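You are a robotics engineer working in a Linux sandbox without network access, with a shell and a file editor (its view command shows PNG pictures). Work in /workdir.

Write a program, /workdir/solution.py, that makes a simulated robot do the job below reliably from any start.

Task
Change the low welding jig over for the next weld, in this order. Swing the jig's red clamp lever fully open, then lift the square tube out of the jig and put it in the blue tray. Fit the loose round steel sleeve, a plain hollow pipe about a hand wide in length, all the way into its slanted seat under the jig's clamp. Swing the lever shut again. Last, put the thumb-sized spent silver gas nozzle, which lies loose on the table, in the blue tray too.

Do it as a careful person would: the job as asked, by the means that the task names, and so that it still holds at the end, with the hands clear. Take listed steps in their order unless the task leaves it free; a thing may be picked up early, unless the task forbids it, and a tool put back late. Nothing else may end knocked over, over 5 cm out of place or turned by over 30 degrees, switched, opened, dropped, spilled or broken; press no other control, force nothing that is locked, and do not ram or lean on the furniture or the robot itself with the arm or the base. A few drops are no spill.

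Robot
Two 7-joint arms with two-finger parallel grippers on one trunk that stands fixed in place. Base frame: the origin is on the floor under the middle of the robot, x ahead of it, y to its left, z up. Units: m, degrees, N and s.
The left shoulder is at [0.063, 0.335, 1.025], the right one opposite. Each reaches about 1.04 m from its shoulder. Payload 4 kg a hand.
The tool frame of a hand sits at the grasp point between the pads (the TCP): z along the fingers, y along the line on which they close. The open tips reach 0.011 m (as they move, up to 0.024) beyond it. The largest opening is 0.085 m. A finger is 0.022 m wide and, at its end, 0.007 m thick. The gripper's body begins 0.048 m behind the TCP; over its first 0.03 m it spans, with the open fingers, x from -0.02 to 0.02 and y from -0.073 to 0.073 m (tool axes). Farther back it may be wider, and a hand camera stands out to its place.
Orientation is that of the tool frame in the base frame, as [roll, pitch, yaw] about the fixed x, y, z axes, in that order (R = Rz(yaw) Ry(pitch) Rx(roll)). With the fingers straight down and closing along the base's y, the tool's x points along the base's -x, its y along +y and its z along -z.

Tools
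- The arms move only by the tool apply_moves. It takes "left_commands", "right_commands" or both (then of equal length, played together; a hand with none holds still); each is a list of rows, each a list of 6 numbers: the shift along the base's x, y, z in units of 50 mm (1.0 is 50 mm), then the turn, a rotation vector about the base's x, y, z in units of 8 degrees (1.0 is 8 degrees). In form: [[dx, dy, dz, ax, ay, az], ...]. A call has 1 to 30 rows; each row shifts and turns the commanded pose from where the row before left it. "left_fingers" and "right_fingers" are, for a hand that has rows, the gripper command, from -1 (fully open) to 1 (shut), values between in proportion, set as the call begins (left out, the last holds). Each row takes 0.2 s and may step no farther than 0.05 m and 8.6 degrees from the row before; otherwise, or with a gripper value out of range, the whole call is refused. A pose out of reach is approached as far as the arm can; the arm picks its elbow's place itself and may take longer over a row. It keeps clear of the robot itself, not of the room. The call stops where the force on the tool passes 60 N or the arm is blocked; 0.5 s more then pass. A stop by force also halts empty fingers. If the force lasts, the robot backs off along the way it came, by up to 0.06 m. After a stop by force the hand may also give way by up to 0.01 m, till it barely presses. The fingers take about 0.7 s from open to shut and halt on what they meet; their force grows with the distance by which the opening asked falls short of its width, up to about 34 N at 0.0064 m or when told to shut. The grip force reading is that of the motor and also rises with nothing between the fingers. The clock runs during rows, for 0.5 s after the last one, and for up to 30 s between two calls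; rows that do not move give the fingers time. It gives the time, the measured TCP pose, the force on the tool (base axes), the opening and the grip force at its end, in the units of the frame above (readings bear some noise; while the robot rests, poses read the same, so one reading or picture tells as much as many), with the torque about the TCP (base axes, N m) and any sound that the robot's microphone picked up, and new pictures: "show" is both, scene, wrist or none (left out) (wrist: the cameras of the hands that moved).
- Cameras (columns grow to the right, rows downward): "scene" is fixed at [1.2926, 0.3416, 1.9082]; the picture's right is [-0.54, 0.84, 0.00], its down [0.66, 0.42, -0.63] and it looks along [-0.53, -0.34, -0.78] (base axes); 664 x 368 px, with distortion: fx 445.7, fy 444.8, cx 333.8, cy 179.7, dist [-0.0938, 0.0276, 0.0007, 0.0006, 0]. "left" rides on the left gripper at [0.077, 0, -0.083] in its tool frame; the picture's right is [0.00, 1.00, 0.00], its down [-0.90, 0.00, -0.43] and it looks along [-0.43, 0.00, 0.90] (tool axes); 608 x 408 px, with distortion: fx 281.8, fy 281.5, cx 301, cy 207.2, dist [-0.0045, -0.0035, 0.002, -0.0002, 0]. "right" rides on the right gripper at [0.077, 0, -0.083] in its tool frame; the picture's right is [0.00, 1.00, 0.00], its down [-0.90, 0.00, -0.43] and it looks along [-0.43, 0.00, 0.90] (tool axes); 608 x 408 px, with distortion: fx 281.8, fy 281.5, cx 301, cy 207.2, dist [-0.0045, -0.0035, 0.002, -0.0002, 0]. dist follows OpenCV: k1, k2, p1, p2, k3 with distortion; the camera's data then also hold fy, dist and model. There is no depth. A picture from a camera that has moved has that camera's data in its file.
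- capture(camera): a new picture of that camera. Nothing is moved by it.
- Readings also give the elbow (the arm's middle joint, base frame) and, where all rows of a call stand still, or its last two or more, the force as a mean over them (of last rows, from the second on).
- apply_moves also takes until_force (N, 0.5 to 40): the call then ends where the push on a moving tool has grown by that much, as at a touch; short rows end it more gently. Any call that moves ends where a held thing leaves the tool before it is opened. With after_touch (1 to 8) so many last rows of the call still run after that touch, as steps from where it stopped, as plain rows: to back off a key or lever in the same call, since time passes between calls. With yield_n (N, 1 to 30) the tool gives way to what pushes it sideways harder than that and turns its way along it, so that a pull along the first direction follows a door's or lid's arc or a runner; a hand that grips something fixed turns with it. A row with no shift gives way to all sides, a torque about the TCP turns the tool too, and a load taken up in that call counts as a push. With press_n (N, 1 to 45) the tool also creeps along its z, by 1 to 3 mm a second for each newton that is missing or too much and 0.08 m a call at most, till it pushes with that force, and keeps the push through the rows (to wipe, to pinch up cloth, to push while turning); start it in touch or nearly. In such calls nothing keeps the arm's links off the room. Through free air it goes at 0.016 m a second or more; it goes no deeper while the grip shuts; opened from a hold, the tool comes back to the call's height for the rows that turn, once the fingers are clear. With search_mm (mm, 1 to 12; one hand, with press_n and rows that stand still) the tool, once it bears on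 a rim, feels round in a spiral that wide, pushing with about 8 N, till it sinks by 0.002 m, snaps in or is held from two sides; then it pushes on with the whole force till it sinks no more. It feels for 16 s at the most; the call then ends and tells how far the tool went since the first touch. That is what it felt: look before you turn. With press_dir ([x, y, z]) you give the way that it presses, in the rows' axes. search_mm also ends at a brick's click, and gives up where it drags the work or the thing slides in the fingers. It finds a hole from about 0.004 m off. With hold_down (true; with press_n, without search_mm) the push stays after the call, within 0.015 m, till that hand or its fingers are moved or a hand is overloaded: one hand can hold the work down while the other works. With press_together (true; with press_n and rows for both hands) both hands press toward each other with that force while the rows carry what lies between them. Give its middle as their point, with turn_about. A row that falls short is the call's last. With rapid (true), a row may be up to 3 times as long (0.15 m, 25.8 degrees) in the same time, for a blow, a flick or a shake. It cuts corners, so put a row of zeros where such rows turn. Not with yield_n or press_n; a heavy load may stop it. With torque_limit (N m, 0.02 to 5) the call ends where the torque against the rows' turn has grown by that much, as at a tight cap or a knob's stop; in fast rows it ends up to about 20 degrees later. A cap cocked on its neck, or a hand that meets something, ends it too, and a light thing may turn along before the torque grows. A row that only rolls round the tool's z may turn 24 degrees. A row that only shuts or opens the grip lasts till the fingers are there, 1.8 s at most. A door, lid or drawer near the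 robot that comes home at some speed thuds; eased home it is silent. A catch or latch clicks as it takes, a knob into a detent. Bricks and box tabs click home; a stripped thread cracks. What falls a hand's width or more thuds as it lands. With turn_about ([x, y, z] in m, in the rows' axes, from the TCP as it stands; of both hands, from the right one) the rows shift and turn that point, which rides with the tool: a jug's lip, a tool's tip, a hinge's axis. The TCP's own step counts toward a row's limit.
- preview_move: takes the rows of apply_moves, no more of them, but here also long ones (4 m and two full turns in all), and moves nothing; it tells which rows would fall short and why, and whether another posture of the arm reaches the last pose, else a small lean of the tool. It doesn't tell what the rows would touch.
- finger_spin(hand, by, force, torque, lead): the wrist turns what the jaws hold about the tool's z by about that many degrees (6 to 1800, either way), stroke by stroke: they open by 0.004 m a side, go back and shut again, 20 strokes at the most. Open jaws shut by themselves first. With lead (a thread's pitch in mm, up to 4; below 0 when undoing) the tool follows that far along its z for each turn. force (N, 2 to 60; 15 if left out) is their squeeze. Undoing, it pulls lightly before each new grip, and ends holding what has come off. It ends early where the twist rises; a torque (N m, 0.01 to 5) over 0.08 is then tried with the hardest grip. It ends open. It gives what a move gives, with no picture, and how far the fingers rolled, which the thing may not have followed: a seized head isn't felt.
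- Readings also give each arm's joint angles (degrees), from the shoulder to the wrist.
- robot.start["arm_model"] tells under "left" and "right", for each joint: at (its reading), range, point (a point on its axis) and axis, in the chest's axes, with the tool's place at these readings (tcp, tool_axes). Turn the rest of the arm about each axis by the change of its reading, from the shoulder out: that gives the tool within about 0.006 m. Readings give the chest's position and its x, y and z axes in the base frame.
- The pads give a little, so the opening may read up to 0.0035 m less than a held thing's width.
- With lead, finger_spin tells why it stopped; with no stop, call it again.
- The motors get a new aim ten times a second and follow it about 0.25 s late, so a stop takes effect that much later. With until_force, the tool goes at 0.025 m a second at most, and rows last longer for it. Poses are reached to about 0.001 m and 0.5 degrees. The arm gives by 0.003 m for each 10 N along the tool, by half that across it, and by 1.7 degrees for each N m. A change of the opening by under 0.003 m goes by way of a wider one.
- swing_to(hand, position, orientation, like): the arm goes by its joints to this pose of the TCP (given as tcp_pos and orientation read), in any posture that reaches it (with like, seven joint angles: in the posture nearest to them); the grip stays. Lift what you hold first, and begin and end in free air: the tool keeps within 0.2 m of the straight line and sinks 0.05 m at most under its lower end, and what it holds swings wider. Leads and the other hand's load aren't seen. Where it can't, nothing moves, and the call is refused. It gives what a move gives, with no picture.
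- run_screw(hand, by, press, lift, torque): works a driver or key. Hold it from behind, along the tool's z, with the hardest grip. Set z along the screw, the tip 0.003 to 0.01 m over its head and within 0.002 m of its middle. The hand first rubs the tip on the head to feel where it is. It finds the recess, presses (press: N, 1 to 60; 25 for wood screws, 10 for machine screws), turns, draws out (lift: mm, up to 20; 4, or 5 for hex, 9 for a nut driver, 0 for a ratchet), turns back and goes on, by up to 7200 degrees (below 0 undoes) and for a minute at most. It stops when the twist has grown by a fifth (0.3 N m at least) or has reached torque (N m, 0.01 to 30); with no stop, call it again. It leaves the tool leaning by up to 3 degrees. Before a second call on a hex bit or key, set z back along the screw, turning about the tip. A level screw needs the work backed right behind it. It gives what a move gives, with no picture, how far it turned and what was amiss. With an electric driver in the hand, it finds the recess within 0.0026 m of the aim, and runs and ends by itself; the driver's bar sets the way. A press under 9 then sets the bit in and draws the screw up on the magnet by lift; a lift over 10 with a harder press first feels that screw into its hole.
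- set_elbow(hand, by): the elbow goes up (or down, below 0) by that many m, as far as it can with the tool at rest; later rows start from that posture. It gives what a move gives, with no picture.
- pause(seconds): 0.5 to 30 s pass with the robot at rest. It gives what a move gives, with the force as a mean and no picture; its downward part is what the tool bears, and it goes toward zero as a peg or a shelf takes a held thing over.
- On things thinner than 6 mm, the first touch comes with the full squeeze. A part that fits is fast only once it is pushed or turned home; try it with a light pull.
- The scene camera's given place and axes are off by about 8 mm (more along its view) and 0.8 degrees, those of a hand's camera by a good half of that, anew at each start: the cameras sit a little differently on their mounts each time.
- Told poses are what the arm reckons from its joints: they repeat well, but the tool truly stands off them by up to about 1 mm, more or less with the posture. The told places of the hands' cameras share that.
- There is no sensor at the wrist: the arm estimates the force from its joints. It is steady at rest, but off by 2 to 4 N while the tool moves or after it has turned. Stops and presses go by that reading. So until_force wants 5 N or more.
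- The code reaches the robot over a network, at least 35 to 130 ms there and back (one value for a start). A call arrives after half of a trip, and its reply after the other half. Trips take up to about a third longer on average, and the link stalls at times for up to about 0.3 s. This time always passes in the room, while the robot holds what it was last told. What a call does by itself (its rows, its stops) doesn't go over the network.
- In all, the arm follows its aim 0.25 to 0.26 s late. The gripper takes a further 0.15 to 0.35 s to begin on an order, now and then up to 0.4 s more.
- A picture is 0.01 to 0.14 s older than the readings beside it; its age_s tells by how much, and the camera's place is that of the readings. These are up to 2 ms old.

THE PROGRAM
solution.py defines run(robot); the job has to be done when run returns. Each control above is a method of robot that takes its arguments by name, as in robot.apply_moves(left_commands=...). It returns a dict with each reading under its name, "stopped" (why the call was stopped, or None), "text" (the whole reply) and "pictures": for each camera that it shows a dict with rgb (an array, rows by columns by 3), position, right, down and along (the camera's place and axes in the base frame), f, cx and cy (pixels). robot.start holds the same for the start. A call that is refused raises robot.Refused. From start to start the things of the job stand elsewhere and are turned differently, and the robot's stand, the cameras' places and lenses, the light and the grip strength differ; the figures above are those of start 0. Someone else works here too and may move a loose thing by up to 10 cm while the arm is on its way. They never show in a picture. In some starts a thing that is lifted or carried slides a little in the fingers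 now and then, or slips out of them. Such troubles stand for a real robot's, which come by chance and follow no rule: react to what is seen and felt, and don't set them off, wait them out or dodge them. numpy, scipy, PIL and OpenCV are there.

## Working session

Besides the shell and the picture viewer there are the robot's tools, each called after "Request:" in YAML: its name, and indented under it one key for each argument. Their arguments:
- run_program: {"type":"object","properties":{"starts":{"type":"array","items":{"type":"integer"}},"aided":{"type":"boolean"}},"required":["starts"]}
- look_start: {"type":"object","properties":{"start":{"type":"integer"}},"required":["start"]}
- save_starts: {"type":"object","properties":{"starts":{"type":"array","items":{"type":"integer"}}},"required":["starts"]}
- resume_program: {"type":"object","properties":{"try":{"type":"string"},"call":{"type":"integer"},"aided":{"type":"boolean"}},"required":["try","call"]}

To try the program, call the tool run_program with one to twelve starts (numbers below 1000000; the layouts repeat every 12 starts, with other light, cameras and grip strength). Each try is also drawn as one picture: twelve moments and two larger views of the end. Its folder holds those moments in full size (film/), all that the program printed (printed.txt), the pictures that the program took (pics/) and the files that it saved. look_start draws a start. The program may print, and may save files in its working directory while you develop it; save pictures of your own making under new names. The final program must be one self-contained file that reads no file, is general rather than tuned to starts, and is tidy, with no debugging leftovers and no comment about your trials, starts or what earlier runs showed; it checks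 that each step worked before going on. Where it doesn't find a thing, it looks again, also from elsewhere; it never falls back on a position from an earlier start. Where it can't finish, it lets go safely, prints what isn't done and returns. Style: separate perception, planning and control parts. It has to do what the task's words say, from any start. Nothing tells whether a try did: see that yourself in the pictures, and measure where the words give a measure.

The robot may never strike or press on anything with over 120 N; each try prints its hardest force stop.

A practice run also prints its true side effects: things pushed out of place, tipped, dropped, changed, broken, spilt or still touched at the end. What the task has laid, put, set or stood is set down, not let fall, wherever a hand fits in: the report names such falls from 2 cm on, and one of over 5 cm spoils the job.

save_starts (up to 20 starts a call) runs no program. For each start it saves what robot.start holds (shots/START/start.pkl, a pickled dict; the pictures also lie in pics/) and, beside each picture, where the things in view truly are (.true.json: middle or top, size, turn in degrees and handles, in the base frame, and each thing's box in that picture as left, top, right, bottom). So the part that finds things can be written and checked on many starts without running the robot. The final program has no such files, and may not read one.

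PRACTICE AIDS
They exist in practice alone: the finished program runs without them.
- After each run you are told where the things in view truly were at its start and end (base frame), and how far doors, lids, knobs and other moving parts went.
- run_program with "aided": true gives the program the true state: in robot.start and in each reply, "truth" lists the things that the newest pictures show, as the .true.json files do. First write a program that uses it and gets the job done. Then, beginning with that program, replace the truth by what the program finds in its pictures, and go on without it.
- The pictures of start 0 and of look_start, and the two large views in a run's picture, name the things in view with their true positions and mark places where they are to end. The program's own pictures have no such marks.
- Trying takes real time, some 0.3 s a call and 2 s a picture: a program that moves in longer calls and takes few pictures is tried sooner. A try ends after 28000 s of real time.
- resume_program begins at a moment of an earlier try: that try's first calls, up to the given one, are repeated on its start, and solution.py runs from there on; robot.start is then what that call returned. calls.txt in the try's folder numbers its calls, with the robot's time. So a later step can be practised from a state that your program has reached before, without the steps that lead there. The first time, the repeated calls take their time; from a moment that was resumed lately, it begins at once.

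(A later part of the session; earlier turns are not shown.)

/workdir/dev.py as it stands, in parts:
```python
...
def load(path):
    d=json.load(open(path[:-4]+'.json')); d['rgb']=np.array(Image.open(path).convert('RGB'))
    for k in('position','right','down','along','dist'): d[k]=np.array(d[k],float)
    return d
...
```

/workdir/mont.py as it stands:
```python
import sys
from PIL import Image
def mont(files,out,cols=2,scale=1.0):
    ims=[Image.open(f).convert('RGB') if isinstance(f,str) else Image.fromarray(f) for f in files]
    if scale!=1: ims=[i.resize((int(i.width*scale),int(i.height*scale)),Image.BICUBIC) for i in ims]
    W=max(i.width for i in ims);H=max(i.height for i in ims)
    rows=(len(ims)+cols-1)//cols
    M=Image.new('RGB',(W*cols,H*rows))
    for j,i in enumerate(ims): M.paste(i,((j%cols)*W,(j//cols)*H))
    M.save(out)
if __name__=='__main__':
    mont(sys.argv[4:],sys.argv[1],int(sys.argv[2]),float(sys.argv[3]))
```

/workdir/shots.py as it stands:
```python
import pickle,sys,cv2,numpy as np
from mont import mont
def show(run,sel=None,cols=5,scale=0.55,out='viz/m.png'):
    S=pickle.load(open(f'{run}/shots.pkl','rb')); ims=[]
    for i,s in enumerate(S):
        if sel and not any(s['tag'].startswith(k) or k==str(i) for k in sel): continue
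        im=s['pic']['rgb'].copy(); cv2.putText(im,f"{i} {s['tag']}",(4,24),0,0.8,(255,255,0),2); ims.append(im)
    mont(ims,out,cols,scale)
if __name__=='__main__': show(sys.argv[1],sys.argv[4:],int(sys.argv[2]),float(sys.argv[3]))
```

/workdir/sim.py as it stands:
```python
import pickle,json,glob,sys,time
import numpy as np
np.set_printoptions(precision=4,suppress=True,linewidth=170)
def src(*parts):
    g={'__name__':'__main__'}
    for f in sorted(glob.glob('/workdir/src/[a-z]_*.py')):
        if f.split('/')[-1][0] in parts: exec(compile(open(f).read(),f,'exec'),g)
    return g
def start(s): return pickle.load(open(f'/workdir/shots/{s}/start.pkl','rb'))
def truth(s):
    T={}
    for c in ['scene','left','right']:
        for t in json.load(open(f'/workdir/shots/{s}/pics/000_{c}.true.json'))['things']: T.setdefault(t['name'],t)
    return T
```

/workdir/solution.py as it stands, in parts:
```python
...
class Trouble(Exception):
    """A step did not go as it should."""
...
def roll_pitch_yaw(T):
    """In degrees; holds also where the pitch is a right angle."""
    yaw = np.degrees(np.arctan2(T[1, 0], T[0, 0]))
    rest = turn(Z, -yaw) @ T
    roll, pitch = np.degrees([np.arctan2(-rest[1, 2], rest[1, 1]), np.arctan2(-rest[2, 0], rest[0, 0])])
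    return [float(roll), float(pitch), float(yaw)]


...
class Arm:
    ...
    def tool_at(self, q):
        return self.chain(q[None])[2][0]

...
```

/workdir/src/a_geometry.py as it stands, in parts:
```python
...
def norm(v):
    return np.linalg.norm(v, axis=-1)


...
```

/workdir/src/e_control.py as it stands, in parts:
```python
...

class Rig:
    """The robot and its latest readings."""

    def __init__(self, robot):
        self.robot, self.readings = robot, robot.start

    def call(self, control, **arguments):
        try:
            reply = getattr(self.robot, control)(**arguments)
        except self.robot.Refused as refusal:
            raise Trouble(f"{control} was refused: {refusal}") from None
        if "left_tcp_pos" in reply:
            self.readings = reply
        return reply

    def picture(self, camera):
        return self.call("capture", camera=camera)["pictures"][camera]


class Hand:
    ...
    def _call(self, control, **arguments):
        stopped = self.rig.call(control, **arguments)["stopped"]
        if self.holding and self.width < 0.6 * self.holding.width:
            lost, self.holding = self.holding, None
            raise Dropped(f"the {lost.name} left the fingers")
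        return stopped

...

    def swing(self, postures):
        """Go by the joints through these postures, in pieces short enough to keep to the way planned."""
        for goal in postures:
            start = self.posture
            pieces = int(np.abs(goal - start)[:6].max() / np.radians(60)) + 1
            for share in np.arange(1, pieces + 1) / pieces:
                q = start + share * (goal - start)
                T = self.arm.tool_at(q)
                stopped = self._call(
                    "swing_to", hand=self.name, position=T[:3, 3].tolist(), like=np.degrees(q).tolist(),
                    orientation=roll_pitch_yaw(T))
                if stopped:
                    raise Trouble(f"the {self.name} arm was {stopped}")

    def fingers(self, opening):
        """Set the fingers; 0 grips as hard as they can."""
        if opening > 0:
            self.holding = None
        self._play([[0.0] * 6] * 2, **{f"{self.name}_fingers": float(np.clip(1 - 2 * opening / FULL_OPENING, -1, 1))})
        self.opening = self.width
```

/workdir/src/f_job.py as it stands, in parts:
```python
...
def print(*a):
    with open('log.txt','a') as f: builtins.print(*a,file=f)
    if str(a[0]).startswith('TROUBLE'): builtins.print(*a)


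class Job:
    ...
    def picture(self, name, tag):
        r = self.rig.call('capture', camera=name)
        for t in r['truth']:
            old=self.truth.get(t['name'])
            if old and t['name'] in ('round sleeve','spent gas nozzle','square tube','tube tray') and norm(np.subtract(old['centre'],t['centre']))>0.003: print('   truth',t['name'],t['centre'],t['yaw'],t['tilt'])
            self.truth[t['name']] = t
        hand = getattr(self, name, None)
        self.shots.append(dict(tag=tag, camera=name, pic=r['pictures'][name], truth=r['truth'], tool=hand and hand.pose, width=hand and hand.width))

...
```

View /workdir/viz/m.png

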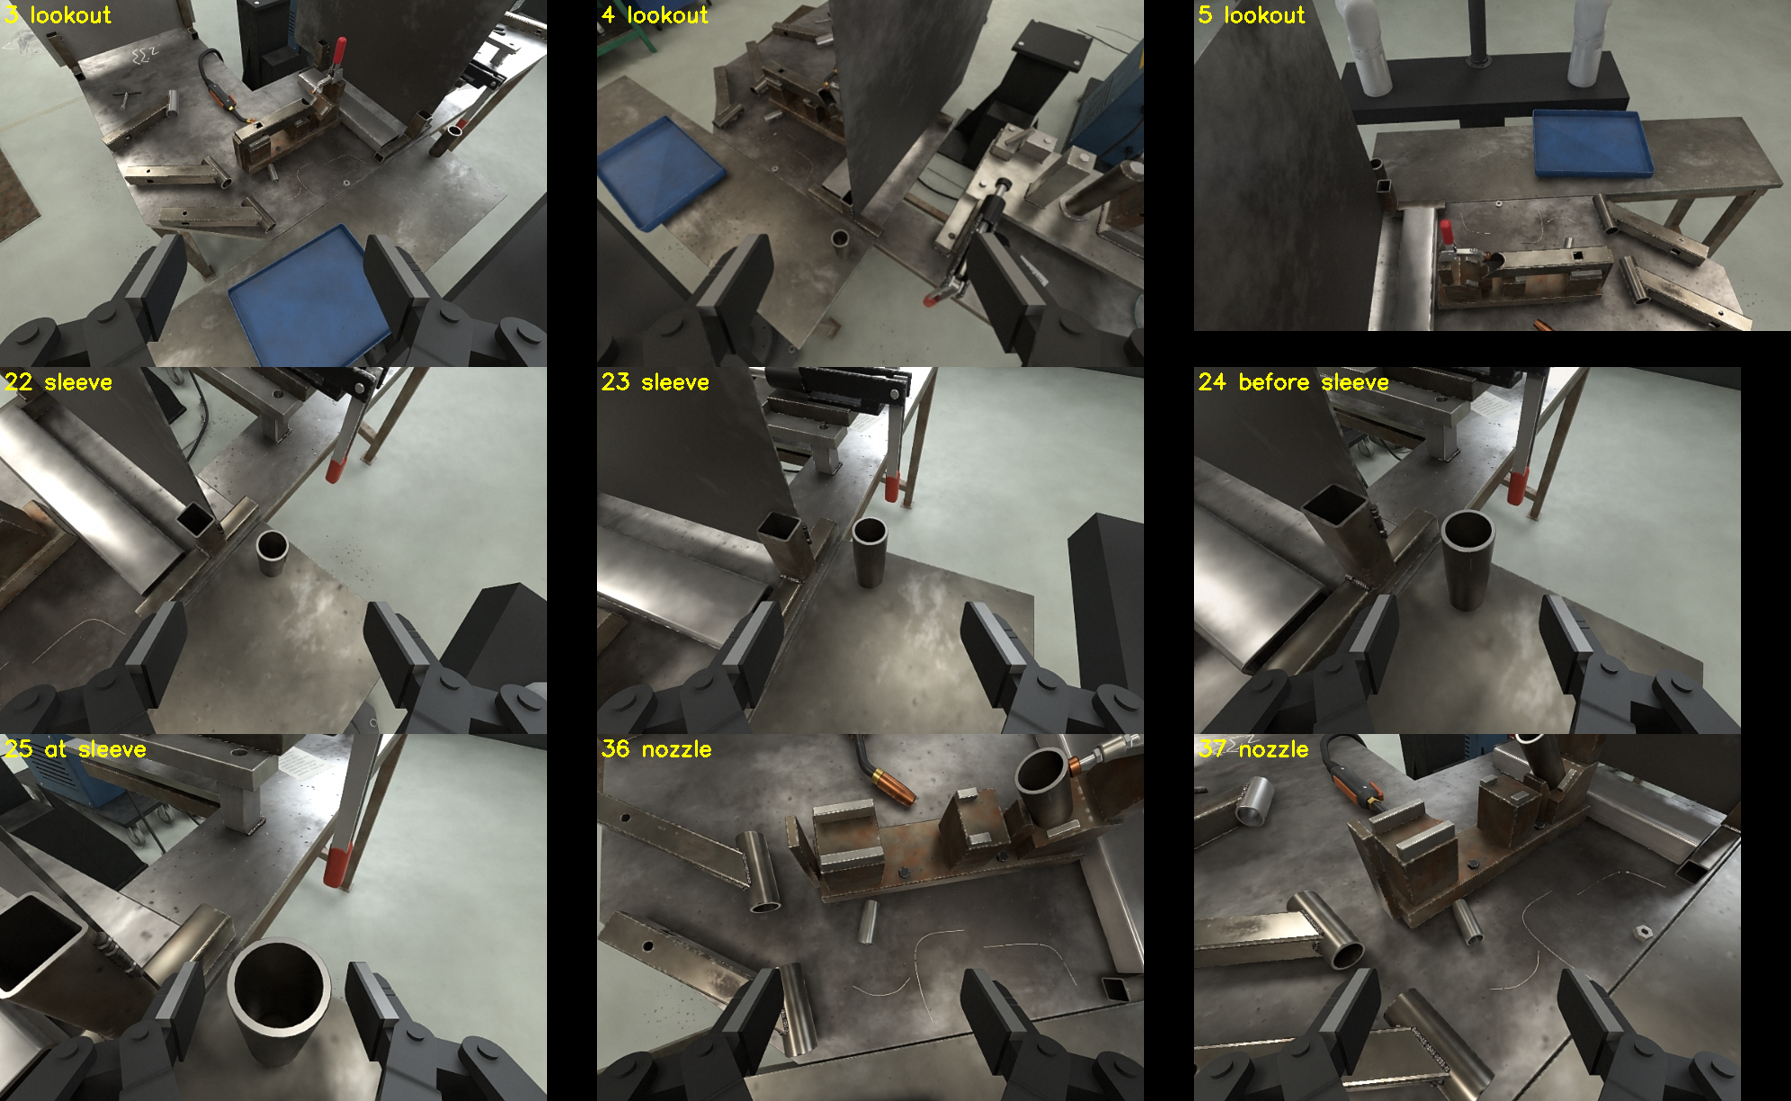

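```bash
cd /workdir; cat > x2.py <<'E'
import pickle,sys
from sim import *
g=src('a','b')
for run in sys.argv[1:]:
    S=pickle.load(open(run+'/shots.pkl','rb')); print('==',run)
    first={}
    for s in S:
        for t in s['truth']:
            if 'centre' not in t or 'size' not in t: continue
            n=t['name']
            if n in('round sleeve','spent gas nozzle','square tube','tube tray'):
                key={'round sleeve':'sleeve','spent gas nozzle':'nozzle','square tube':'tube','tube tray':'tray'}[n]
                held=s['tool'] is not None and s['camera']=='left' and ((s['tag'].split()[0] in('at','lifted','carried') and key in s['tag']) or (key=='sleeve' and s['tag'] in('front','over','floor','ledge')))
                if held: print('  ',s['tag'],np.round(g['apply'](np.linalg.inv(s['tool']),t['centre'])*1000,1),end=';')
                elif n in first and np.linalg.norm(np.subtract(first[n],t['centre']))>0.003: print('\n  MOVED',n,s['tag'],first[n],t['centre'],t['yaw'],t['tilt'])
                first[n]=t['centre']
    print()
E
python3 x2.py runs/005*
```

```text
== runs/005_start1
   at square tube [ 7.5  0.5 12.1];   lifted square tube [ 7.5 -0.2 11.9];   carried square tube [ 6.1 -0.4 12.9];
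  MOVED square tube placed square tube [0.374, 0.3, 0.809] [0.374, 0.3, 0.729] -95.0 0
   at sleeve [-22.4   0.4  13. ];   lifted sleeve [-22.3  -0.2  12.9];   front [-22.5   0.7  13.6];   over [-22.7   0.3  12.9];   floor [-22.4   0.4  13.6];   ledge [-22.8   1.1  13.1];   at gas nozzle [-1.  -1.  24.1];   lifted gas nozzle [ 0.4 -0.2 25.5];   carried gas nozzle [-1.  -0.2 25.1];
  MOVED spent gas nozzle placed gas nozzle [0.284, 0.377, 0.778] [0.284, 0.377, 0.719] -153.0 90

== runs/005_start2
   at square tube [-8.6  0.3  7.6];   lifted square tube [-8.2  0.1  7. ];   carried square tube [-8.1  0.9  7. ];
  MOVED square tube placed square tube [0.46, 0.171, 0.81] [0.461, 0.169, 0.729] -90.0 90
   at sleeve [-22.6   0.4  14.1];   lifted sleeve [-23.4  -0.5  14.1];   front [-22.3  -1.3  14.2];   over [-22.7   0.   14.8];   floor [-22.2  -0.4  14.6];   ledge [-23.   -0.2  14.6];   at gas nozzle [ 0.2  0.3 18.6];   lifted gas nozzle [-0.3 -0.6 19. ];   carried gas nozzle [ 0.9 -0.3 18.4];
  MOVED spent gas nozzle placed gas nozzle [0.555, 0.17, 0.781] [0.555, 0.17, 0.719] -109.0 90

== runs/005_start3
   at square tube [-8.   0.1  7.4];   lifted square tube [-7.3  1.   7.1];   carried square tube [-8.3 -0.1  6.1];
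  MOVED square tube placed square tube [0.433, 0.209, 0.809] [0.435, 0.209, 0.729] -95.0 90
   at sleeve [-22.7  -0.1  12.5];   lifted sleeve [-23.2  -1.3  12.8];   front [-21.2  -1.   13. ];   over [-20.8  -1.8  12.6];   floor [-21.4  -0.6  13. ];   ledge [-21.1  -0.6  13.1];   at gas nozzle [-0.8  0.2 19.1];   lifted gas nozzle [-0.3 -1.7 19.4];   carried gas nozzle [-1.  -0.6 20.2];
  MOVED spent gas nozzle placed gas nozzle [0.528, 0.202, 0.779] [0.529, 0.202, 0.719] -109.0 90

== runs/005_start5
   at square tube [-7.7  0.   7.1];   lifted square tube [-8.3 -0.3  7.7];   carried square tube [-8.1 -0.7  7.6];
  MOVED square tube placed square tube [0.459, 0.12, 0.809] [0.461, 0.12, 0.729] -90.0 90
   at sleeve [-22.4  -0.2  13.2];   lifted sleeve [-22.9  -0.4  13.4];   front [-23.4  -0.2  13.9];   over [-23.4  -0.2  13.1];   floor [-22.9  -0.3  13. ];   ledge [-22.9  -0.4  13.3];   at gas nozzle [-0.1  0.2 21. ];   lifted gas nozzle [ 0.4 -0.1 21.8];   carried gas nozzle [-0.3  0.4 21.4];
  MOVED spent gas nozzle placed gas nozzle [0.555, 0.12, 0.779] [0.555, 0.12, 0.719] -109.0 90

== runs/005_start6
   at square tube [-9.2  0.   7.4];   lifted square tube [-8.9  1.1  8.1];   carried square tube [-9.9  0.1  5.9];
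  MOVED square tube placed square tube [0.41, 0.119, 0.809] [0.411, 0.118, 0.729] -90.0 90
   at sleeve [-23.    0.   12.5];   lifted sleeve [-23.6  -0.8  13. ];   front [-23.4   0.8  12.7];   over [-23.3   0.4  13.1];   floor [-23.6   1.1  12.9];   ledge [-23.1   1.2  12.3];
== runs/005_start7
   at square tube [-8.  -0.1  7.6];   lifted square tube [-8.6 -0.5  7.4];   carried square tube [-8.5 -0.4  8.2];
  MOVED square tube placed square tube [0.509, 0.26, 0.808] [0.509, 0.26, 0.729] -87.0 90
   at sleeve [-22.5  -0.3  13.3];   lifted sleeve [-22.9   0.1  13.7];   front [-24.9  -0.3  14.2];   over [-24.9  -0.3  14. ];   floor [-24.8   0.2  14.3];   ledge [-24.7  -0.   13.7];   at gas nozzle [-0.1  0.1 18.2];   lifted gas nozzle [-0.5  0.7 18.5];   carried gas nozzle [-0.3 -0.4 19.9];
  MOVED spent gas nozzle placed gas nozzle [0.411, 0.256, 0.779] [0.413, 0.257, 0.719] -154.0 90
```

```bash
cd /workdir; python3 - <<'E'
s=open('src/e_control.py').read()
old=s[s.index("    def swing(self, postures):"):s.index("    def fingers(self, opening):")]
new='''    def swing(self, postures, piece=60.0):
        """Go by the joints through these postures, in pieces short enough to keep to the way planned."""
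        for goal in postures:
            start = self.posture
            pieces = int(np.abs(goal - start)[:6].max() / np.radians(piece)) + 1
            for share in np.arange(1, pieces + 1) / pieces:
                q = start + share * (goal - start)
                T = self.arm.tool_at(q)
                try:
                    stopped = self._call(
                        "swing_to", hand=self.name, position=T[:3, 3].tolist(), like=np.degrees(q).tolist(),
                        orientation=roll_pitch_yaw(T))
                except Refusal:
                    print('TROUBLE refused', piece, np.round(np.degrees(self.posture)), np.round(np.degrees(q)))
                    if piece < 20:
                        raise
                    self.swing([q], piece / 4)
                    continue
                if stopped:
                    raise Trouble(f"the {self.name} arm was {stopped}")

'''
s=s.replace(old,new).replace('raise Trouble(f"{control} was refused','raise Refusal(f"{control} was refused').replace('class Rig:','''class Refusal(Trouble):
    """The robot would not take an order."""


class Rig:''')
open('src/e_control.py','w').write(s)
E
cat src/[a-z]_*.py > solution.py; python3 -c "import solution"
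```

```text
(no output)
```

Request:
run_program:
  starts: [6,8,9,10,11,12,13,14,15,16]
  aided: true

```text
start 6: the program ran to its end; ended at 278 s after 158 calls; force stops 0; side effects: none; picture: runs/006_start6/film.png
truly, at the start (base frame, m): jig clamp lever middle [0.836, -0.172, 0.947], turned to -0.0 degrees (shut 0.0, open 55.0); square tube middle [0.836, 0.01, 0.817], turned -90.0 degrees; tube tray middle [0.46, 0.12, 0.72], turned -90.0 degrees; round sleeve middle [0.565, -0.256, 0.755], turned 62.0 degrees; sleeve seat top [0.836, -0.139, 0.786], turned -90.0 degrees; spent gas nozzle middle [0.758, 0.085, 0.715], turned -109.0 degrees
truly, at the end (base frame, m): jig clamp lever middle [0.836, -0.172, 0.947], turned to 0.0 degrees (shut 0.0, open 55.0); square tube middle [0.412, 0.119, 0.729], turned -90.0 degrees; tube tray middle [0.46, 0.12, 0.72], turned -90.0 degrees; round sleeve middle [0.837, -0.105, 0.823], turned 127.0 degrees; sleeve seat top [0.836, -0.139, 0.786], turned -90.0 degrees; spent gas nozzle middle [0.506, 0.12, 0.719], turned -109.0 degrees; wire offcut middle [0.672, 0.082, 0.707], turned -90.0 degrees; nut middle [0.614, -0.068, 0.709], turned -80.0 degrees; wire offcut middle [0.677, -0.001, 0.707], turned -90.0 degrees; welded bracket middle [0.727, 0.274, 0.725], turned -125.0 degrees
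truly, parts that move: jig clamp lever turns from 0 (shut) to 55 (open) degrees: -0 at the start, -0 to 55 on the way, 0 at the end; jig clamp arm turns from -1 (shut) to 97 (open) degrees: 0 at the start, 0 to 95 on the way, -0 at the end; torch trigger turns from 0 (shut) to 8 (open) degrees: -0 at the start, -0 to -0 on the way, -0 at the end; side clamp lever turns from 0 (shut) to 110 (open) degrees: -0 at the start, -0 to -0 on the way, -0 at the end
TROUBLE refused 60.0 [-51. -11.  15. 110. 128. -93. -76.] [-23.   5.   6. 114.  73. -91. -62.]
TROUBLE refused 60.0 [-24.   6.   5. 114.  73. -91. -63.] [  5.  22.  -3. 117.  17. -88. -49.]

start 8: the program ran to its end; ended at 309 s after 165 calls; force stops 0; side effects: none; picture: runs/006_start8/film.png
truly, at the start (base frame, m): jig clamp lever middle [0.736, -0.072, 0.947], turned to -0.0 degrees (shut 0.0, open 55.0); square tube middle [0.736, 0.11, 0.817], turned -90.0 degrees; tube tray middle [0.317, 0.292, 0.72], turned -92.0 degrees; round sleeve middle [0.362, -0.255, 0.755], turned 46.0 degrees; sleeve seat top [0.736, -0.039, 0.786], turned -90.0 degrees; spent gas nozzle middle [0.658, 0.185, 0.715], turned -109.0 degrees; jig clamp arm middle [0.736, -0.035, 0.873], turned to 0.0 degrees (shut -1.0, open 97.0); wire offcut middle [0.572, 0.182, 0.707], turned -90.0 degrees; nut middle [0.514, 0.032, 0.709], turned -80.0 degrees; wire offcut middle [0.577, 0.099, 0.707], turned -90.0 degrees
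truly, at the end (base frame, m): jig clamp lever middle [0.736, -0.072, 0.947], turned to 0.0 degrees (shut 0.0, open 55.0); square tube middle [0.367, 0.29, 0.729], turned -92.0 degrees; tube tray middle [0.317, 0.292, 0.72], turned -92.0 degrees; round sleeve middle [0.735, -0.005, 0.823], turned 154.0 degrees; sleeve seat top [0.736, -0.039, 0.786], turned -90.0 degrees; spent gas nozzle middle [0.272, 0.363, 0.719], turned -155.0 degrees; wire offcut middle [0.572, 0.182, 0.707], turned -90.0 degrees; welded bracket middle [0.627, 0.374, 0.725], turned -125.0 degrees
truly, parts that move: jig clamp lever turns from 0 (shut) to 55 (open) degrees: -0 at the start, -0 to 55 on the way, 0 at the end; jig clamp arm turns from -1 (shut) to 97 (open) degrees: 0 at the start, 0 to 95 on the way, -0 at the end; side clamp ram slides from -1 (shut) to 51 (open) mm: -0 at the start, -0 to -0 on the way, -0 at the end; torch trigger turns from 0 (shut) to 8 (open) degrees: -0 at the start, -0 to -0 on the way, -0 at the end; upper clamp ram slides from -1 (shut) to 67 (open) mm: 0 at the start, 0 to 0 on the way, 0 at the end; side clamp lever turns from 0 (shut) to 110 (open) degrees: -0 at the start, -0 to -0 on the way, -0 at the end

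start 9: the program ran to its end; ended at 296 s after 167 calls; force stops 0; side effects: none; picture: runs/006_start9/film.png
truly, at the start (base frame, m): jig clamp lever middle [0.836, -0.172, 0.947], turned to -0.0 degrees (shut 0.0, open 55.0); square tube middle [0.836, 0.01, 0.817], turned -90.0 degrees; tube tray middle [0.46, 0.12, 0.72], turned -90.0 degrees; round sleeve middle [0.498, -0.309, 0.755], turned -46.0 degrees; sleeve seat top [0.836, -0.139, 0.786], turned -90.0 degrees; spent gas nozzle middle [0.758, 0.085, 0.715], turned -109.0 degrees; right spatter screen middle [0.916, -0.314, 1.041], turned 180.0 degrees; side clamp ram middle [0.746, -0.6, 0.837], slid to -0.0 (shut -0.001, open 0.051)
truly, at the end (base frame, m): jig clamp lever middle [0.836, -0.172, 0.947], turned to 0.0 degrees (shut 0.0, open 55.0); square tube middle [0.411, 0.12, 0.729], turned -90.0 degrees; tube tray middle [0.46, 0.12, 0.72], turned -90.0 degrees; round sleeve middle [0.835, -0.105, 0.823], turned 10.0 degrees; sleeve seat top [0.836, -0.139, 0.786], turned -90.0 degrees; spent gas nozzle middle [0.505, 0.12, 0.719], turned -109.0 degrees; wire offcut middle [0.672, 0.082, 0.707], turned -90.0 degrees; nut middle [0.614, -0.068, 0.709], turned -80.0 degrees; wire offcut middle [0.677, -0.001, 0.707], turned -90.0 degrees; welded bracket middle [0.727, 0.274, 0.725], turned -125.0 degrees
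truly, parts that move: jig clamp lever turns from 0 (shut) to 55 (open) degrees: -0 at the start, -0 to 55 on the way, 0 at the end; side clamp ram slides from -1 (shut) to 51 (open) mm: -0 at the start, -0 to -0 on the way, -0 at the end; jig clamp arm turns from -1 (shut) to 97 (open) degrees: 0 at the start, 0 to 95 on the way, -0 at the end; torch trigger turns from 0 (shut) to 8 (open) degrees: -0 at the start, -0 to -0 on the way, -0 at the end; side clamp lever turns from 0 (shut) to 110 (open) degrees: -0 at the start, -0 to -0 on the way, -0 at the end
TROUBLE refused 60.0 [-52. -11.  15. 110. 128. -93. -76.] [-23.   5.   6. 114.  73. -91. -62.]
TROUBLE refused 60.0 [-23.   6.   6. 114.  73. -91. -62.] [  5.  22.  -3. 117.  17. -89. -49.]

start 10: the program ran to its end; ended at 283 s after 155 calls; force stops 0; side effects: none; picture: runs/006_start10/film.png
truly, at the start (base frame, m): jig clamp lever middle [0.836, -0.072, 0.947], turned to -0.0 degrees (shut 0.0, open 55.0); square tube middle [0.836, 0.11, 0.817], turned -90.0 degrees; tube tray middle [0.46, 0.22, 0.72], turned -90.0 degrees; round sleeve middle [0.451, -0.26, 0.755], turned -28.0 degrees; sleeve seat top [0.836, -0.039, 0.786], turned -90.0 degrees; spent gas nozzle middle [0.758, 0.185, 0.715], turned -109.0 degrees
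truly, at the end (base frame, m): jig clamp lever middle [0.836, -0.072, 0.947], turned to -0.0 degrees (shut 0.0, open 55.0); square tube middle [0.511, 0.219, 0.729], turned -90.0 degrees; tube tray middle [0.46, 0.22, 0.72], turned -90.0 degrees; round sleeve middle [0.836, -0.005, 0.823], turned 24.0 degrees; sleeve seat top [0.836, -0.039, 0.786], turned -90.0 degrees; spent gas nozzle middle [0.415, 0.221, 0.719], turned -154.0 degrees; wire offcut middle [0.672, 0.182, 0.707], turned -90.0 degrees; nut middle [0.614, 0.032, 0.709], turned -80.0 degrees; wire offcut middle [0.677, 0.099, 0.707], turned -90.0 degrees; welded bracket middle [0.727, 0.374, 0.725], turned -125.0 degrees
truly, parts that move: jig clamp lever turns from 0 (shut) to 55 (open) degrees: -0 at the start, -0 to 55 on the way, -0 at the end; jig clamp arm turns from -1 (shut) to 97 (open) degrees: 0 at the start, 0 to 95 on the way, -0 at the end; torch trigger turns from 0 (shut) to 8 (open) degrees: -0 at the start, -0 to -0 on the way, -0 at the end; side clamp lever turns from 0 (shut) to 110 (open) degrees: -0 at the start, -0 to -0 on the way, -0 at the end

start 11: the program ran to its end; ended at 291 s after 161 calls; force stops 0; side effects: none; picture: runs/006_start11/film.png
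truly, at the start (base frame, m): jig clamp lever middle [0.786, -0.222, 0.947], turned to -0.0 degrees (shut 0.0, open 55.0); square tube middle [0.786, -0.04, 0.817], turned -90.0 degrees; tube tray middle [0.382, 0.128, 0.72], turned -85.0 degrees; round sleeve middle [0.316, -0.252, 0.755], turned 120.0 degrees; sleeve seat top [0.786, -0.189, 0.786], turned -90.0 degrees; spent gas nozzle middle [0.708, 0.035, 0.715], turned -109.0 degrees; wire offcut middle [0.622, 0.032, 0.707], turned -90.0 degrees; jig clamp arm middle [0.786, -0.185, 0.873], turned to 0.0 degrees (shut -1.0, open 97.0); wire offcut middle [0.627, -0.051, 0.707], turned -90.0 degrees; right spatter screen middle [0.866, -0.364, 1.041], turned 180.0 degrees; nut middle [0.564, -0.118, 0.709], turned -80.0 degrees; welded bracket middle [0.677, 0.224, 0.725], turned -125.0 degrees; wire offcut middle [0.617, -0.164, 0.707], turned -90.0 degrees
truly, at the end (base frame, m): jig clamp lever middle [0.786, -0.222, 0.947], turned to 0.0 degrees (shut 0.0, open 55.0); square tube middle [0.432, 0.132, 0.729], turned -85.0 degrees; tube tray middle [0.382, 0.128, 0.72], turned -85.0 degrees; round sleeve middle [0.784, -0.155, 0.823], turned -156.0 degrees; sleeve seat top [0.786, -0.189, 0.786], turned -90.0 degrees; spent gas nozzle middle [0.342, 0.054, 0.719], turned -64.0 degrees; wire offcut middle [0.622, 0.032, 0.707], turned -90.0 degrees; welded bracket middle [0.677, 0.224, 0.725], turned -125.0 degrees; nut middle [0.564, -0.118, 0.709], turned -80.0 degrees
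truly, parts that move: jig clamp lever turns from 0 (shut) to 55 (open) degrees: -0 at the start, -0 to 55 on the way, 0 at the end; jig clamp arm turns from -1 (shut) to 97 (open) degrees: 0 at the start, 0 to 95 on the way, -0 at the end; torch trigger turns from 0 (shut) to 8 (open) degrees: -0 at the start, -0 to -0 on the way, -0 at the end; side clamp ram slides from -1 (shut) to 51 (open) mm: -0 at the start, -0 to -0 on the way, -0 at the end
TROUBLE refused 60.0 [-49. -11.  16. 110. 129. -93. -76.] [-19.   4.  -1. 133.  73. -92. -69.]

start 12: the program ran to its end; ended at 272 s after 154 calls; force stops 0; side effects: none; picture: runs/006_start12/film.png
truly, at the start (base frame, m): jig clamp lever middle [0.936, -0.172, 0.947], turned to -0.0 degrees (shut 0.0, open 55.0); square tube middle [0.936, 0.011, 0.817], turned -90.0 degrees; tube tray middle [0.56, 0.12, 0.72], turned -90.0 degrees; round sleeve middle [0.504, -0.376, 0.755], turned 29.0 degrees; sleeve seat top [0.936, -0.139, 0.786], turned -90.0 degrees; spent gas nozzle middle [0.858, 0.085, 0.715], turned -109.0 degrees
truly, at the end (base frame, m): jig clamp lever middle [0.936, -0.172, 0.947], turned to 0.0 degrees (shut 0.0, open 55.0); square tube middle [0.51, 0.121, 0.729], turned -90.0 degrees; tube tray middle [0.56, 0.12, 0.72], turned -90.0 degrees; round sleeve middle [0.936, -0.105, 0.823], turned 90.0 degrees; sleeve seat top [0.936, -0.139, 0.786], turned -90.0 degrees; spent gas nozzle middle [0.605, 0.12, 0.719], turned -110.0 degrees; wire offcut middle [0.772, 0.082, 0.707], turned -90.0 degrees; nut middle [0.714, -0.068, 0.709], turned -80.0 degrees
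truly, parts that move: jig clamp lever turns from 0 (shut) to 55 (open) degrees: -0 at the start, -0 to 55 on the way, 0 at the end; jig clamp arm turns from -1 (shut) to 97 (open) degrees: 0 at the start, 0 to 95 on the way, -0 at the end; torch trigger turns from 0 (shut) to 8 (open) degrees: -0 at the start, -0 to -0 on the way, -0 at the end; side clamp lever turns from 0 (shut) to 110 (open) degrees: -0 at the start, -0 to -0 on the way, -0 at the end

start 13: the program ran to its end; ended at 293 s after 163 calls; force stops 0; side effects: none; picture: runs/006_start13/film.png
truly, at the start (base frame, m): jig clamp lever middle [0.736, -0.072, 0.947], turned to -0.0 degrees (shut 0.0, open 55.0); square tube middle [0.736, 0.111, 0.817], turned -90.0 degrees; tube tray middle [0.324, 0.304, 0.72], turned -95.0 degrees; round sleeve middle [0.439, -0.273, 0.755], turned -22.0 degrees; sleeve seat top [0.736, -0.039, 0.786], turned -90.0 degrees; spent gas nozzle middle [0.658, 0.185, 0.715], turned -109.0 degrees; wire offcut middle [0.572, 0.182, 0.707], turned -90.0 degrees; right spatter screen middle [0.816, -0.214, 1.041], turned 180.0 degrees; nut middle [0.514, 0.032, 0.709], turned -80.0 degrees; wire offcut middle [0.577, 0.099, 0.707], turned -90.0 degrees
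truly, at the end (base frame, m): jig clamp lever middle [0.736, -0.072, 0.947], turned to 0.0 degrees (shut 0.0, open 55.0); square tube middle [0.375, 0.301, 0.729], turned -95.0 degrees; tube tray middle [0.324, 0.304, 0.72], turned -95.0 degrees; round sleeve middle [0.734, -0.005, 0.823], turned 27.0 degrees; sleeve seat top [0.736, -0.039, 0.786], turned -90.0 degrees; spent gas nozzle middle [0.283, 0.379, 0.719], turned -154.0 degrees; wire offcut middle [0.572, 0.182, 0.707], turned -90.0 degrees; welded bracket middle [0.627, 0.374, 0.725], turned -125.0 degrees
truly, parts that move: jig clamp lever turns from 0 (shut) to 55 (open) degrees: -0 at the start, -0 to 55 on the way, 0 at the end; jig clamp arm turns from -1 (shut) to 97 (open) degrees: 0 at the start, 0 to 95 on the way, -0 at the end; side clamp ram slides from -1 (shut) to 51 (open) mm: -0 at the start, -0 to -0 on the way, -0 at the end; torch trigger turns from 0 (shut) to 8 (open) degrees: -0 at the start, -0 to -0 on the way, -0 at the end; side clamp lever turns from 0 (shut) to 110 (open) degrees: -0 at the start, -0 to -0 on the way, -0 at the end

start 14: the program ran to its end; ended at 287 s after 156 calls; force stops 0; side effects: none; picture: runs/006_start14/film.png
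truly, at the start (base frame, m): jig clamp lever middle [0.886, -0.122, 0.947], turned to -0.0 degrees (shut 0.0, open 55.0); square tube middle [0.886, 0.06, 0.817], turned -90.0 degrees; tube tray middle [0.51, 0.17, 0.72], turned -90.0 degrees; round sleeve middle [0.592, -0.074, 0.755], turned -102.0 degrees; sleeve seat top [0.886, -0.089, 0.786], turned -90.0 degrees; spent gas nozzle middle [0.808, 0.135, 0.715], turned -109.0 degrees
truly, at the end (base frame, m): jig clamp lever middle [0.886, -0.122, 0.947], turned to -0.0 degrees (shut 0.0, open 55.0); square tube middle [0.46, 0.169, 0.729], turned -90.0 degrees; tube tray middle [0.51, 0.17, 0.72], turned -90.0 degrees; round sleeve middle [0.887, -0.055, 0.823], turned -33.0 degrees; sleeve seat top [0.886, -0.089, 0.786], turned -90.0 degrees; spent gas nozzle middle [0.555, 0.17, 0.719], turned -109.0 degrees; wire offcut middle [0.722, 0.132, 0.707], turned -90.0 degrees; nut middle [0.664, -0.018, 0.709], turned -80.0 degrees
truly, parts that move: jig clamp lever turns from 0 (shut) to 55 (open) degrees: -0 at the start, -0 to 55 on the way, -0 at the end; jig clamp arm turns from -1 (shut) to 97 (open) degrees: 0 at the start, 0 to 95 on the way, -0 at the end; torch trigger turns from 0 (shut) to 8 (open) degrees: -0 at the start, -0 to -0 on the way, -0 at the end; side clamp lever turns from 0 (shut) to 110 (open) degrees: -0 at the start, -0 to -0 on the way, -0 at the end

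start 15: the program ran to its end; ended at 280 s after 152 calls; force stops 0; side effects: none; picture: runs/006_start15/film.png
truly, at the start (base frame, m): jig clamp lever middle [0.886, -0.122, 0.947], turned to -0.0 degrees (shut 0.0, open 55.0); square tube middle [0.886, 0.061, 0.817], turned -90.0 degrees; tube tray middle [0.484, 0.205, 0.72], turned -95.0 degrees; round sleeve middle [0.482, -0.193, 0.755], turned 37.0 degrees; sleeve seat top [0.886, -0.089, 0.786], turned -90.0 degrees; spent gas nozzle middle [0.808, 0.135, 0.715], turned -109.0 degrees
truly, at the end (base frame, m): jig clamp lever middle [0.886, -0.122, 0.947], turned to 0.0 degrees (shut 0.0, open 55.0); square tube middle [0.436, 0.211, 0.729], turned -95.0 degrees; tube tray middle [0.484, 0.205, 0.72], turned -95.0 degrees; round sleeve middle [0.886, -0.055, 0.823], turned 120.0 degrees; sleeve seat top [0.886, -0.089, 0.786], turned -90.0 degrees; spent gas nozzle middle [0.529, 0.201, 0.719], turned -109.0 degrees; wire offcut middle [0.722, 0.132, 0.707], turned -90.0 degrees; nut middle [0.664, -0.018, 0.709], turned -80.0 degrees; welded bracket middle [0.777, 0.324, 0.725], turned -125.0 degrees; wire offcut middle [0.727, 0.049, 0.707], turned -90.0 degrees
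truly, parts that move: jig clamp lever turns from 0 (shut) to 55 (open) degrees: -0 at the start, -0 to 55 on the way, 0 at the end; jig clamp arm turns from -1 (shut) to 97 (open) degrees: 0 at the start, 0 to 95 on the way, -0 at the end; torch trigger turns from 0 (shut) to 8 (open) degrees: -0 at the start, -0 to -0 on the way, -0 at the end; side clamp lever turns from 0 (shut) to 110 (open) degrees: -0 at the start, -0 to -0 on the way, -0 at the end

start 16: the program ran to its end; ended at 277 s after 150 calls; force stops 0; side effects: none; picture: runs/006_start16/film.png
truly, at the start (base frame, m): jig clamp lever middle [0.836, -0.072, 0.947], turned to -0.0 degrees (shut 0.0, open 55.0); square tube middle [0.836, 0.11, 0.817], turned -90.0 degrees; tube tray middle [0.439, 0.198, 0.72], turned 82.0 degrees; round sleeve middle [0.452, -0.057, 0.755], turned 117.0 degrees; sleeve seat top [0.836, -0.039, 0.786], turned -90.0 degrees; spent gas nozzle middle [0.758, 0.185, 0.715], turned -109.0 degrees
truly, at the end (base frame, m): jig clamp lever middle [0.836, -0.072, 0.947], turned to 0.0 degrees (shut 0.0, open 55.0); square tube middle [0.49, 0.193, 0.729], turned -98.0 degrees; tube tray middle [0.439, 0.198, 0.72], turned 82.0 degrees; round sleeve middle [0.836, -0.005, 0.823], turned -157.0 degrees; sleeve seat top [0.836, -0.039, 0.786], turned -90.0 degrees; spent gas nozzle middle [0.384, 0.134, 0.719], turned -64.0 degrees; wire offcut middle [0.672, 0.182, 0.707], turned -90.0 degrees; nut middle [0.614, 0.032, 0.709], turned -80.0 degrees; wire offcut middle [0.677, 0.099, 0.707], turned -90.0 degrees
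truly, parts that move: jig clamp lever turns from 0 (shut) to 55 (open) degrees: -0 at the start, -0 to 55 on the way, 0 at the end; jig clamp arm turns from -1 (shut) to 97 (open) degrees: 0 at the start, 0 to 95 on the way, -0 at the end; torch trigger turns from 0 (shut) to 8 (open) degrees: -0 at the start, -0 to -0 on the way, -0 at the end; side clamp lever turns from 0 (shut) to 110 (open) degrees: -0 at the start, -0 to -0 on the way, -0 at the end
```

```bash
cd /workdir; python3 x2.py runs/006* | grep -v "MOVED.*placed" | sed -E 's/square tube|gas nozzle|sleeve//g; s/ +/ /g' | tr -d '\n' | sed 's/==/\n==/g'
```

```text
== runs/006_start10 at [ 8.6 -0.2 6.7]; lifted [8.8 0.8 7. ]; carried [ 8.9 -0.9 7.9]; at [-22.1 -0.2 13.3]; lifted [-22.1 -0.2 14. ]; front [-23.6 -0.5 13.9]; over [-22.6 -0.6 14. ]; floor [-23.8 0.3 13.5]; ledge [-22.9 0.4 13.7]; at [ 0.3 -0.3 19.2]; lifted [ 0.6 0.7 18.5]; carried [-1.5 -0. 22.6];
== runs/006_start11 at [-8.4 -0.1 7.2]; lifted [-7.4 -0.6 7.3]; carried [-7.9 0.2 7.9]; at [-22.4 -0.3 12.7]; lifted [-21.8 -0.2 12.9]; front [-26.7 -0.1 14. ]; over [-26.8 0.5 13.6]; floor [-26.6 -0.5 13.7]; ledge [-26.6 0.1 13.5]; at [ 0. -0.2 19. ]; lifted [-0. 0.4 19. ]; carried [-0.8 -0.4 19.6];
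== runs/006_start12 at [-6.7 0.2 7. ]; lifted [-7.7 -0.2 7.1]; carried [-7. 0.4 7.6]; at [-21.7 0.4 12.9]; lifted [-23. 0.2 13.9]; front [-23.8 -0.1 14.3]; over [-24.1 0. 13.2]; floor [-24.3 -0.2 14.1]; ledge [-23.7 0.2 13.8]; at [-1. -0.2 21.5]; lifted [-0.2 -0.5 20.9]; carried [-0.1 0.4 21.3];
== runs/006_start13 at [ 6.1 -0. 11.8]; lifted [ 6.7 0.1 12.4]; carried [ 6. -0.6 13. ]; at [-22.6 -0.1 13.1]; lifted [-22.3 -0.2 12.5]; front [-22.1 -0. 13.2]; over [-22.5 0.1 12.8]; floor [-22.1 0.3 12.7]; ledge [-22.3 0.3 12.5]; at [-0.4 0.2 24.1]; lifted [-0.2 -0. 24.7]; carried [-2. -1. 25.7];
== runs/006_start14 at [-8.7 0.1 6.7]; lifted [-8.4 -0.4 6.6]; carried [-8.6 -0.1 6.8]; at [-22.1 0.2 13.3]; lifted [-22.2 0.4 13.8]; front [-22.9 0.3 13.2]; over [-22.4 0.9 13.6]; floor [-22.4 0.5 13.4]; ledge [-22.6 0.9 13.7]; at [-0.5 -0.2 20.5]; lifted [-1.3 0.8 20.2]; carried [-0.4 0.6 19.7];
== runs/006_start15 at [-8.2 0.9 7. ]; lifted [-9. 2.4 6.9]; carried [-6.4 1.4 7.1]; at [-22.4 -0. 13. ]; lifted [-22.5 -0. 13.1]; front [-23.3 0.5 13.1]; over [-23.1 0.8 12.4]; floor [-23.4 1.1 12.9]; ledge [-23.3 1.6 12.5]; at [ 0.1 -0. 19.4]; lifted [-0.3 -0. 19.2]; carried [-0.4 -0.6 18.6];
== runs/006_start16 at [-8.2 0. 6.7]; lifted [-8.1 -0.3 6.8]; carried [-6.4 0.6 7.8]; at [-22.2 0.5 13.1]; lifted [-22.4 -0.3 13.1]; front [-24.1 1.3 13.3]; over [-23.8 1.5 12.7]; floor [-24.5 1.5 12.9]; ledge [-24. 2. 12.9]; at [-0.1 0.1 19.5]; lifted [ 0.5 1.4 19.9]; carried [-1. 0.8 19.9];
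== runs/006_start6 at [-8.7 0.2 6.7]; lifted [-8.2 1.1 6.9]; carried [-8.3 1. 6. ]; at [-22.7 -0.1 13.4]; lifted [-22.9 -0.6 13.8]; front [-22.3 1.1 13.9]; over [-22.7 1.4 13.9]; floor [-21.6 0.9 14.2]; ledge [-22.3 0.9 13.6]; MOVED round released [0.837, -0.099, 0.829] [0.837, -0.105, 0.823] 127.0 41 at [-0.5 0.1 19.4]; lifted [-0. -0.2 19.1]; carried [-0.7 -0.1 20.1];
== runs/006_start8 at [-8.4 -0.6 12.5]; lifted [-8.3 -0.7 12.9]; carried [-7.9 -0.5 12.6]; at [-23.4 -0.4 12.3]; lifted [-24.1 0.3 12.5]; front [-25. -0.2 11.9]; over [-24.6 0.8 12. ]; floor [-25.6 0.2 12.6]; ledge [-25.2 0.3 12.4]; at [-0.5 0.2 23.6]; lifted [-1.1 -0.1 24. ]; carried [-1.4 0.7 23.8];
== runs/006_start9 at [-8.3 0.2 6.1]; lifted [-7.2 -0.6 6.6]; carried [-8.3 0.3 6.8]; at [-23.4 -0.1 12.5]; lifted [-23.6 -0.1 12.7]; front [-23.4 -0.2 12.5]; over [-23.3 -1. 12.6]; floor [-22.8 -0.2 12.6]; ledge [-23.2 -0.1 12.3]; at [ 0.1 0.5 19.3]; lifted [ 0. -0. 18.7]; carried [-0. 0.2 18.7];
```

```bash
cd /workdir; for r in runs/006*; do echo $r; grep -E "^   rel" $r/log.txt | cut -c1-90; done; python3 shots.py runs/006_start6 3 0.9 "lifted sleeve" front over floor ledge released seated "seat"
```

```text
runs/006_start10
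   rel [ 0.5 -3.7 16.3] F [-2.   5.5 -0.4] T [ 0.14 -0.17 -0.22]
   rel [ 1.3 -4.2  1. ] F [0.6 0.9 2.2] T [0.2  0.34 0.14]
   rel [ 0.6 -1.9  0.9] F [ 1.8 -1.8 -3.7] T [-0.01 -0.01  0.  ]
   rel [ 0.6 -1.9  0.9] F [-1.2 -1.6 -1.9] T [-0.02 -0.34 -0.08]
runs/006_start11
   rel [-0.2 -3.9 16.3] F [ 3.3  1.8 -4.4] T [ 0.14 -0.06 -0.39]
   rel [ 1.2 -4.   4.1] F [0.7 1.5 0.7] T [ 0.16 -0.01  0.11]
   rel [-0.5 -1.1  4.6] F [-0.8 -1.2 -1.2] T [0.05 0.08 0.21]
   rel [ 0.  -0.9  4.8] F [-0.3 -0.5 -0.4] T [-0.02  0.14  0.12]
runs/006_start12
   rel [ 0.1 -4.7 16.7] F [ 1.4  2.1 -1.9] T [-0.12  0.35 -0.  ]
   rel [ 0.9 -3.8  2.4] F [-1.1  3.1  1.3] T [-0.16  0.06 -0.25]
   rel [ 0.  -1.2  2.2] F [-0.4 -0.7 -1.8] T [-0.14 -0.17  0.03]
   rel [ 0.  -1.2  2.2] F [-0.8 -1.6  0.3] T [0.06 0.03 0.2 ]
runs/006_start13
   rel [-0.4 -3.9 15.9] F [ 0.1  4.  -0.7] T [-0.14  0.3  -0.53]
   rel [ 0.  -3.5 -0.3] F [-1.2  0.2 -1.3] T [ 0.13 -0.26  0.19]
   rel [-0.7 -2.  -0.3] F [ 0.4  0.2 -1.8] T [-0.08  0.03 -0.12]
   rel [-0.7 -2.  -0.2] F [-1.5  0.9 -0.7] T [-0.1  -0.17 -0.04]
runs/006_start14
   rel [-0.5 -4.1 16.1] F [-3.1  0.2 -0.7] T [ 0.36 -0.24  0.4 ]
   rel [ 0.5 -4.5  0.4] F [ 0.7  1.1 -0.9] T [ 0.19 -0.21  0.08]
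   rel [-0.6 -1.1  0.6] F [ 0.8 -1.9 -0.2] T [-0.05  0.11  0.2 ]
   rel [ 0.4 -0.9  0.9] F [ 0.3 -0.5  0.6] T [-0.01  0.14  0.03]
runs/006_start15
   rel [ 0.5 -3.6 16.8] F [-0.3  2.9 -8.6] T [-0.06 -0.91 -0.09]
   rel [ 0.6 -4.7  0.4] F [-0.2  1.7  1.2] T [-0.01  0.18  0.14]
   rel [ 0.  -0.4  0.5] F [ 0.7 -0.5 -1.5] T [-0.07 -0.11  0.05]
   rel [ 0.  -0.4  0.5] F [ 1.   0.1 -0.2] T [ 0.   -0.08  0.08]
runs/006_start16
   rel [-0.4 -4.2 15.8] F [-1.7  2.7 -3.2] T [-0.07 -0.46 -0.12]
   rel [ 1.1 -4.3  1.3] F [-0.9  1.   0.2] T [ 0.13 -0.02  0.09]
   rel [-0.1 -0.1  1.4] F [ 0.4 -0.3 -1.5] T [-0.16  0.05 -0.12]
   rel [-0.1 -0.3  1.5] F [ 1.7 -0.6  0.4] T [-0.11  0.27 -0.11]
runs/006_start6
   rel [ 0.1 -4.2 16.1] F [ 1.2  2.6 -3.2] T [ 0.07 -0.53 -0.4 ]
   rel [ 0.5 -4.3  7.9] F [-0.5  2.3 -1.8] T [ 0.04  0.11 -0.21]
   rel [0.3 0.2 9.4] F [ 1.  -0.8  1.5] T [0.01 0.42 0.08]
   rel [ 0.4 -0.   9.4] F [ 1.5 -1.4  0.6] T [0.17 0.17 0.21]
runs/006_start8
   rel [-0.4 -4.4 16.2] F [-0.7  2.6 -2.5] T [-0.59 -0.35 -0.33]
   rel [-0.1 -4.1  2.1] F [-0.1  1.8  0.1] T [ 0.05 -0.1   0.03]
   rel [-0.2 -1.7  2.2] F [-0.2 -0.4 -0.6] T [0.08 0.14 0.  ]
   rel [-0.2 -1.9  2.3] F [0.3 0.  0.6] T [ 0.08  0.2  -0.01]
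runs/006_start9
   rel [ 0.3 -4.4 15.9] F [ 1.4  3.4 -1.6] T [0.04 0.02 0.02]
   rel [ 0.5 -3.9  0.3] F [ 1.2 -0.  -2.3] T [ 0.5  -0.27  0.23]
   rel [-0.1 -2.2  0.5] F [-0.3  0.2  0.3] T [-0.37  0.03 -0.41]
   rel [-0.1 -2.3  0.6] F [-1.9  1.4  1. ] T [-0.25  0.08 -0.33]
```

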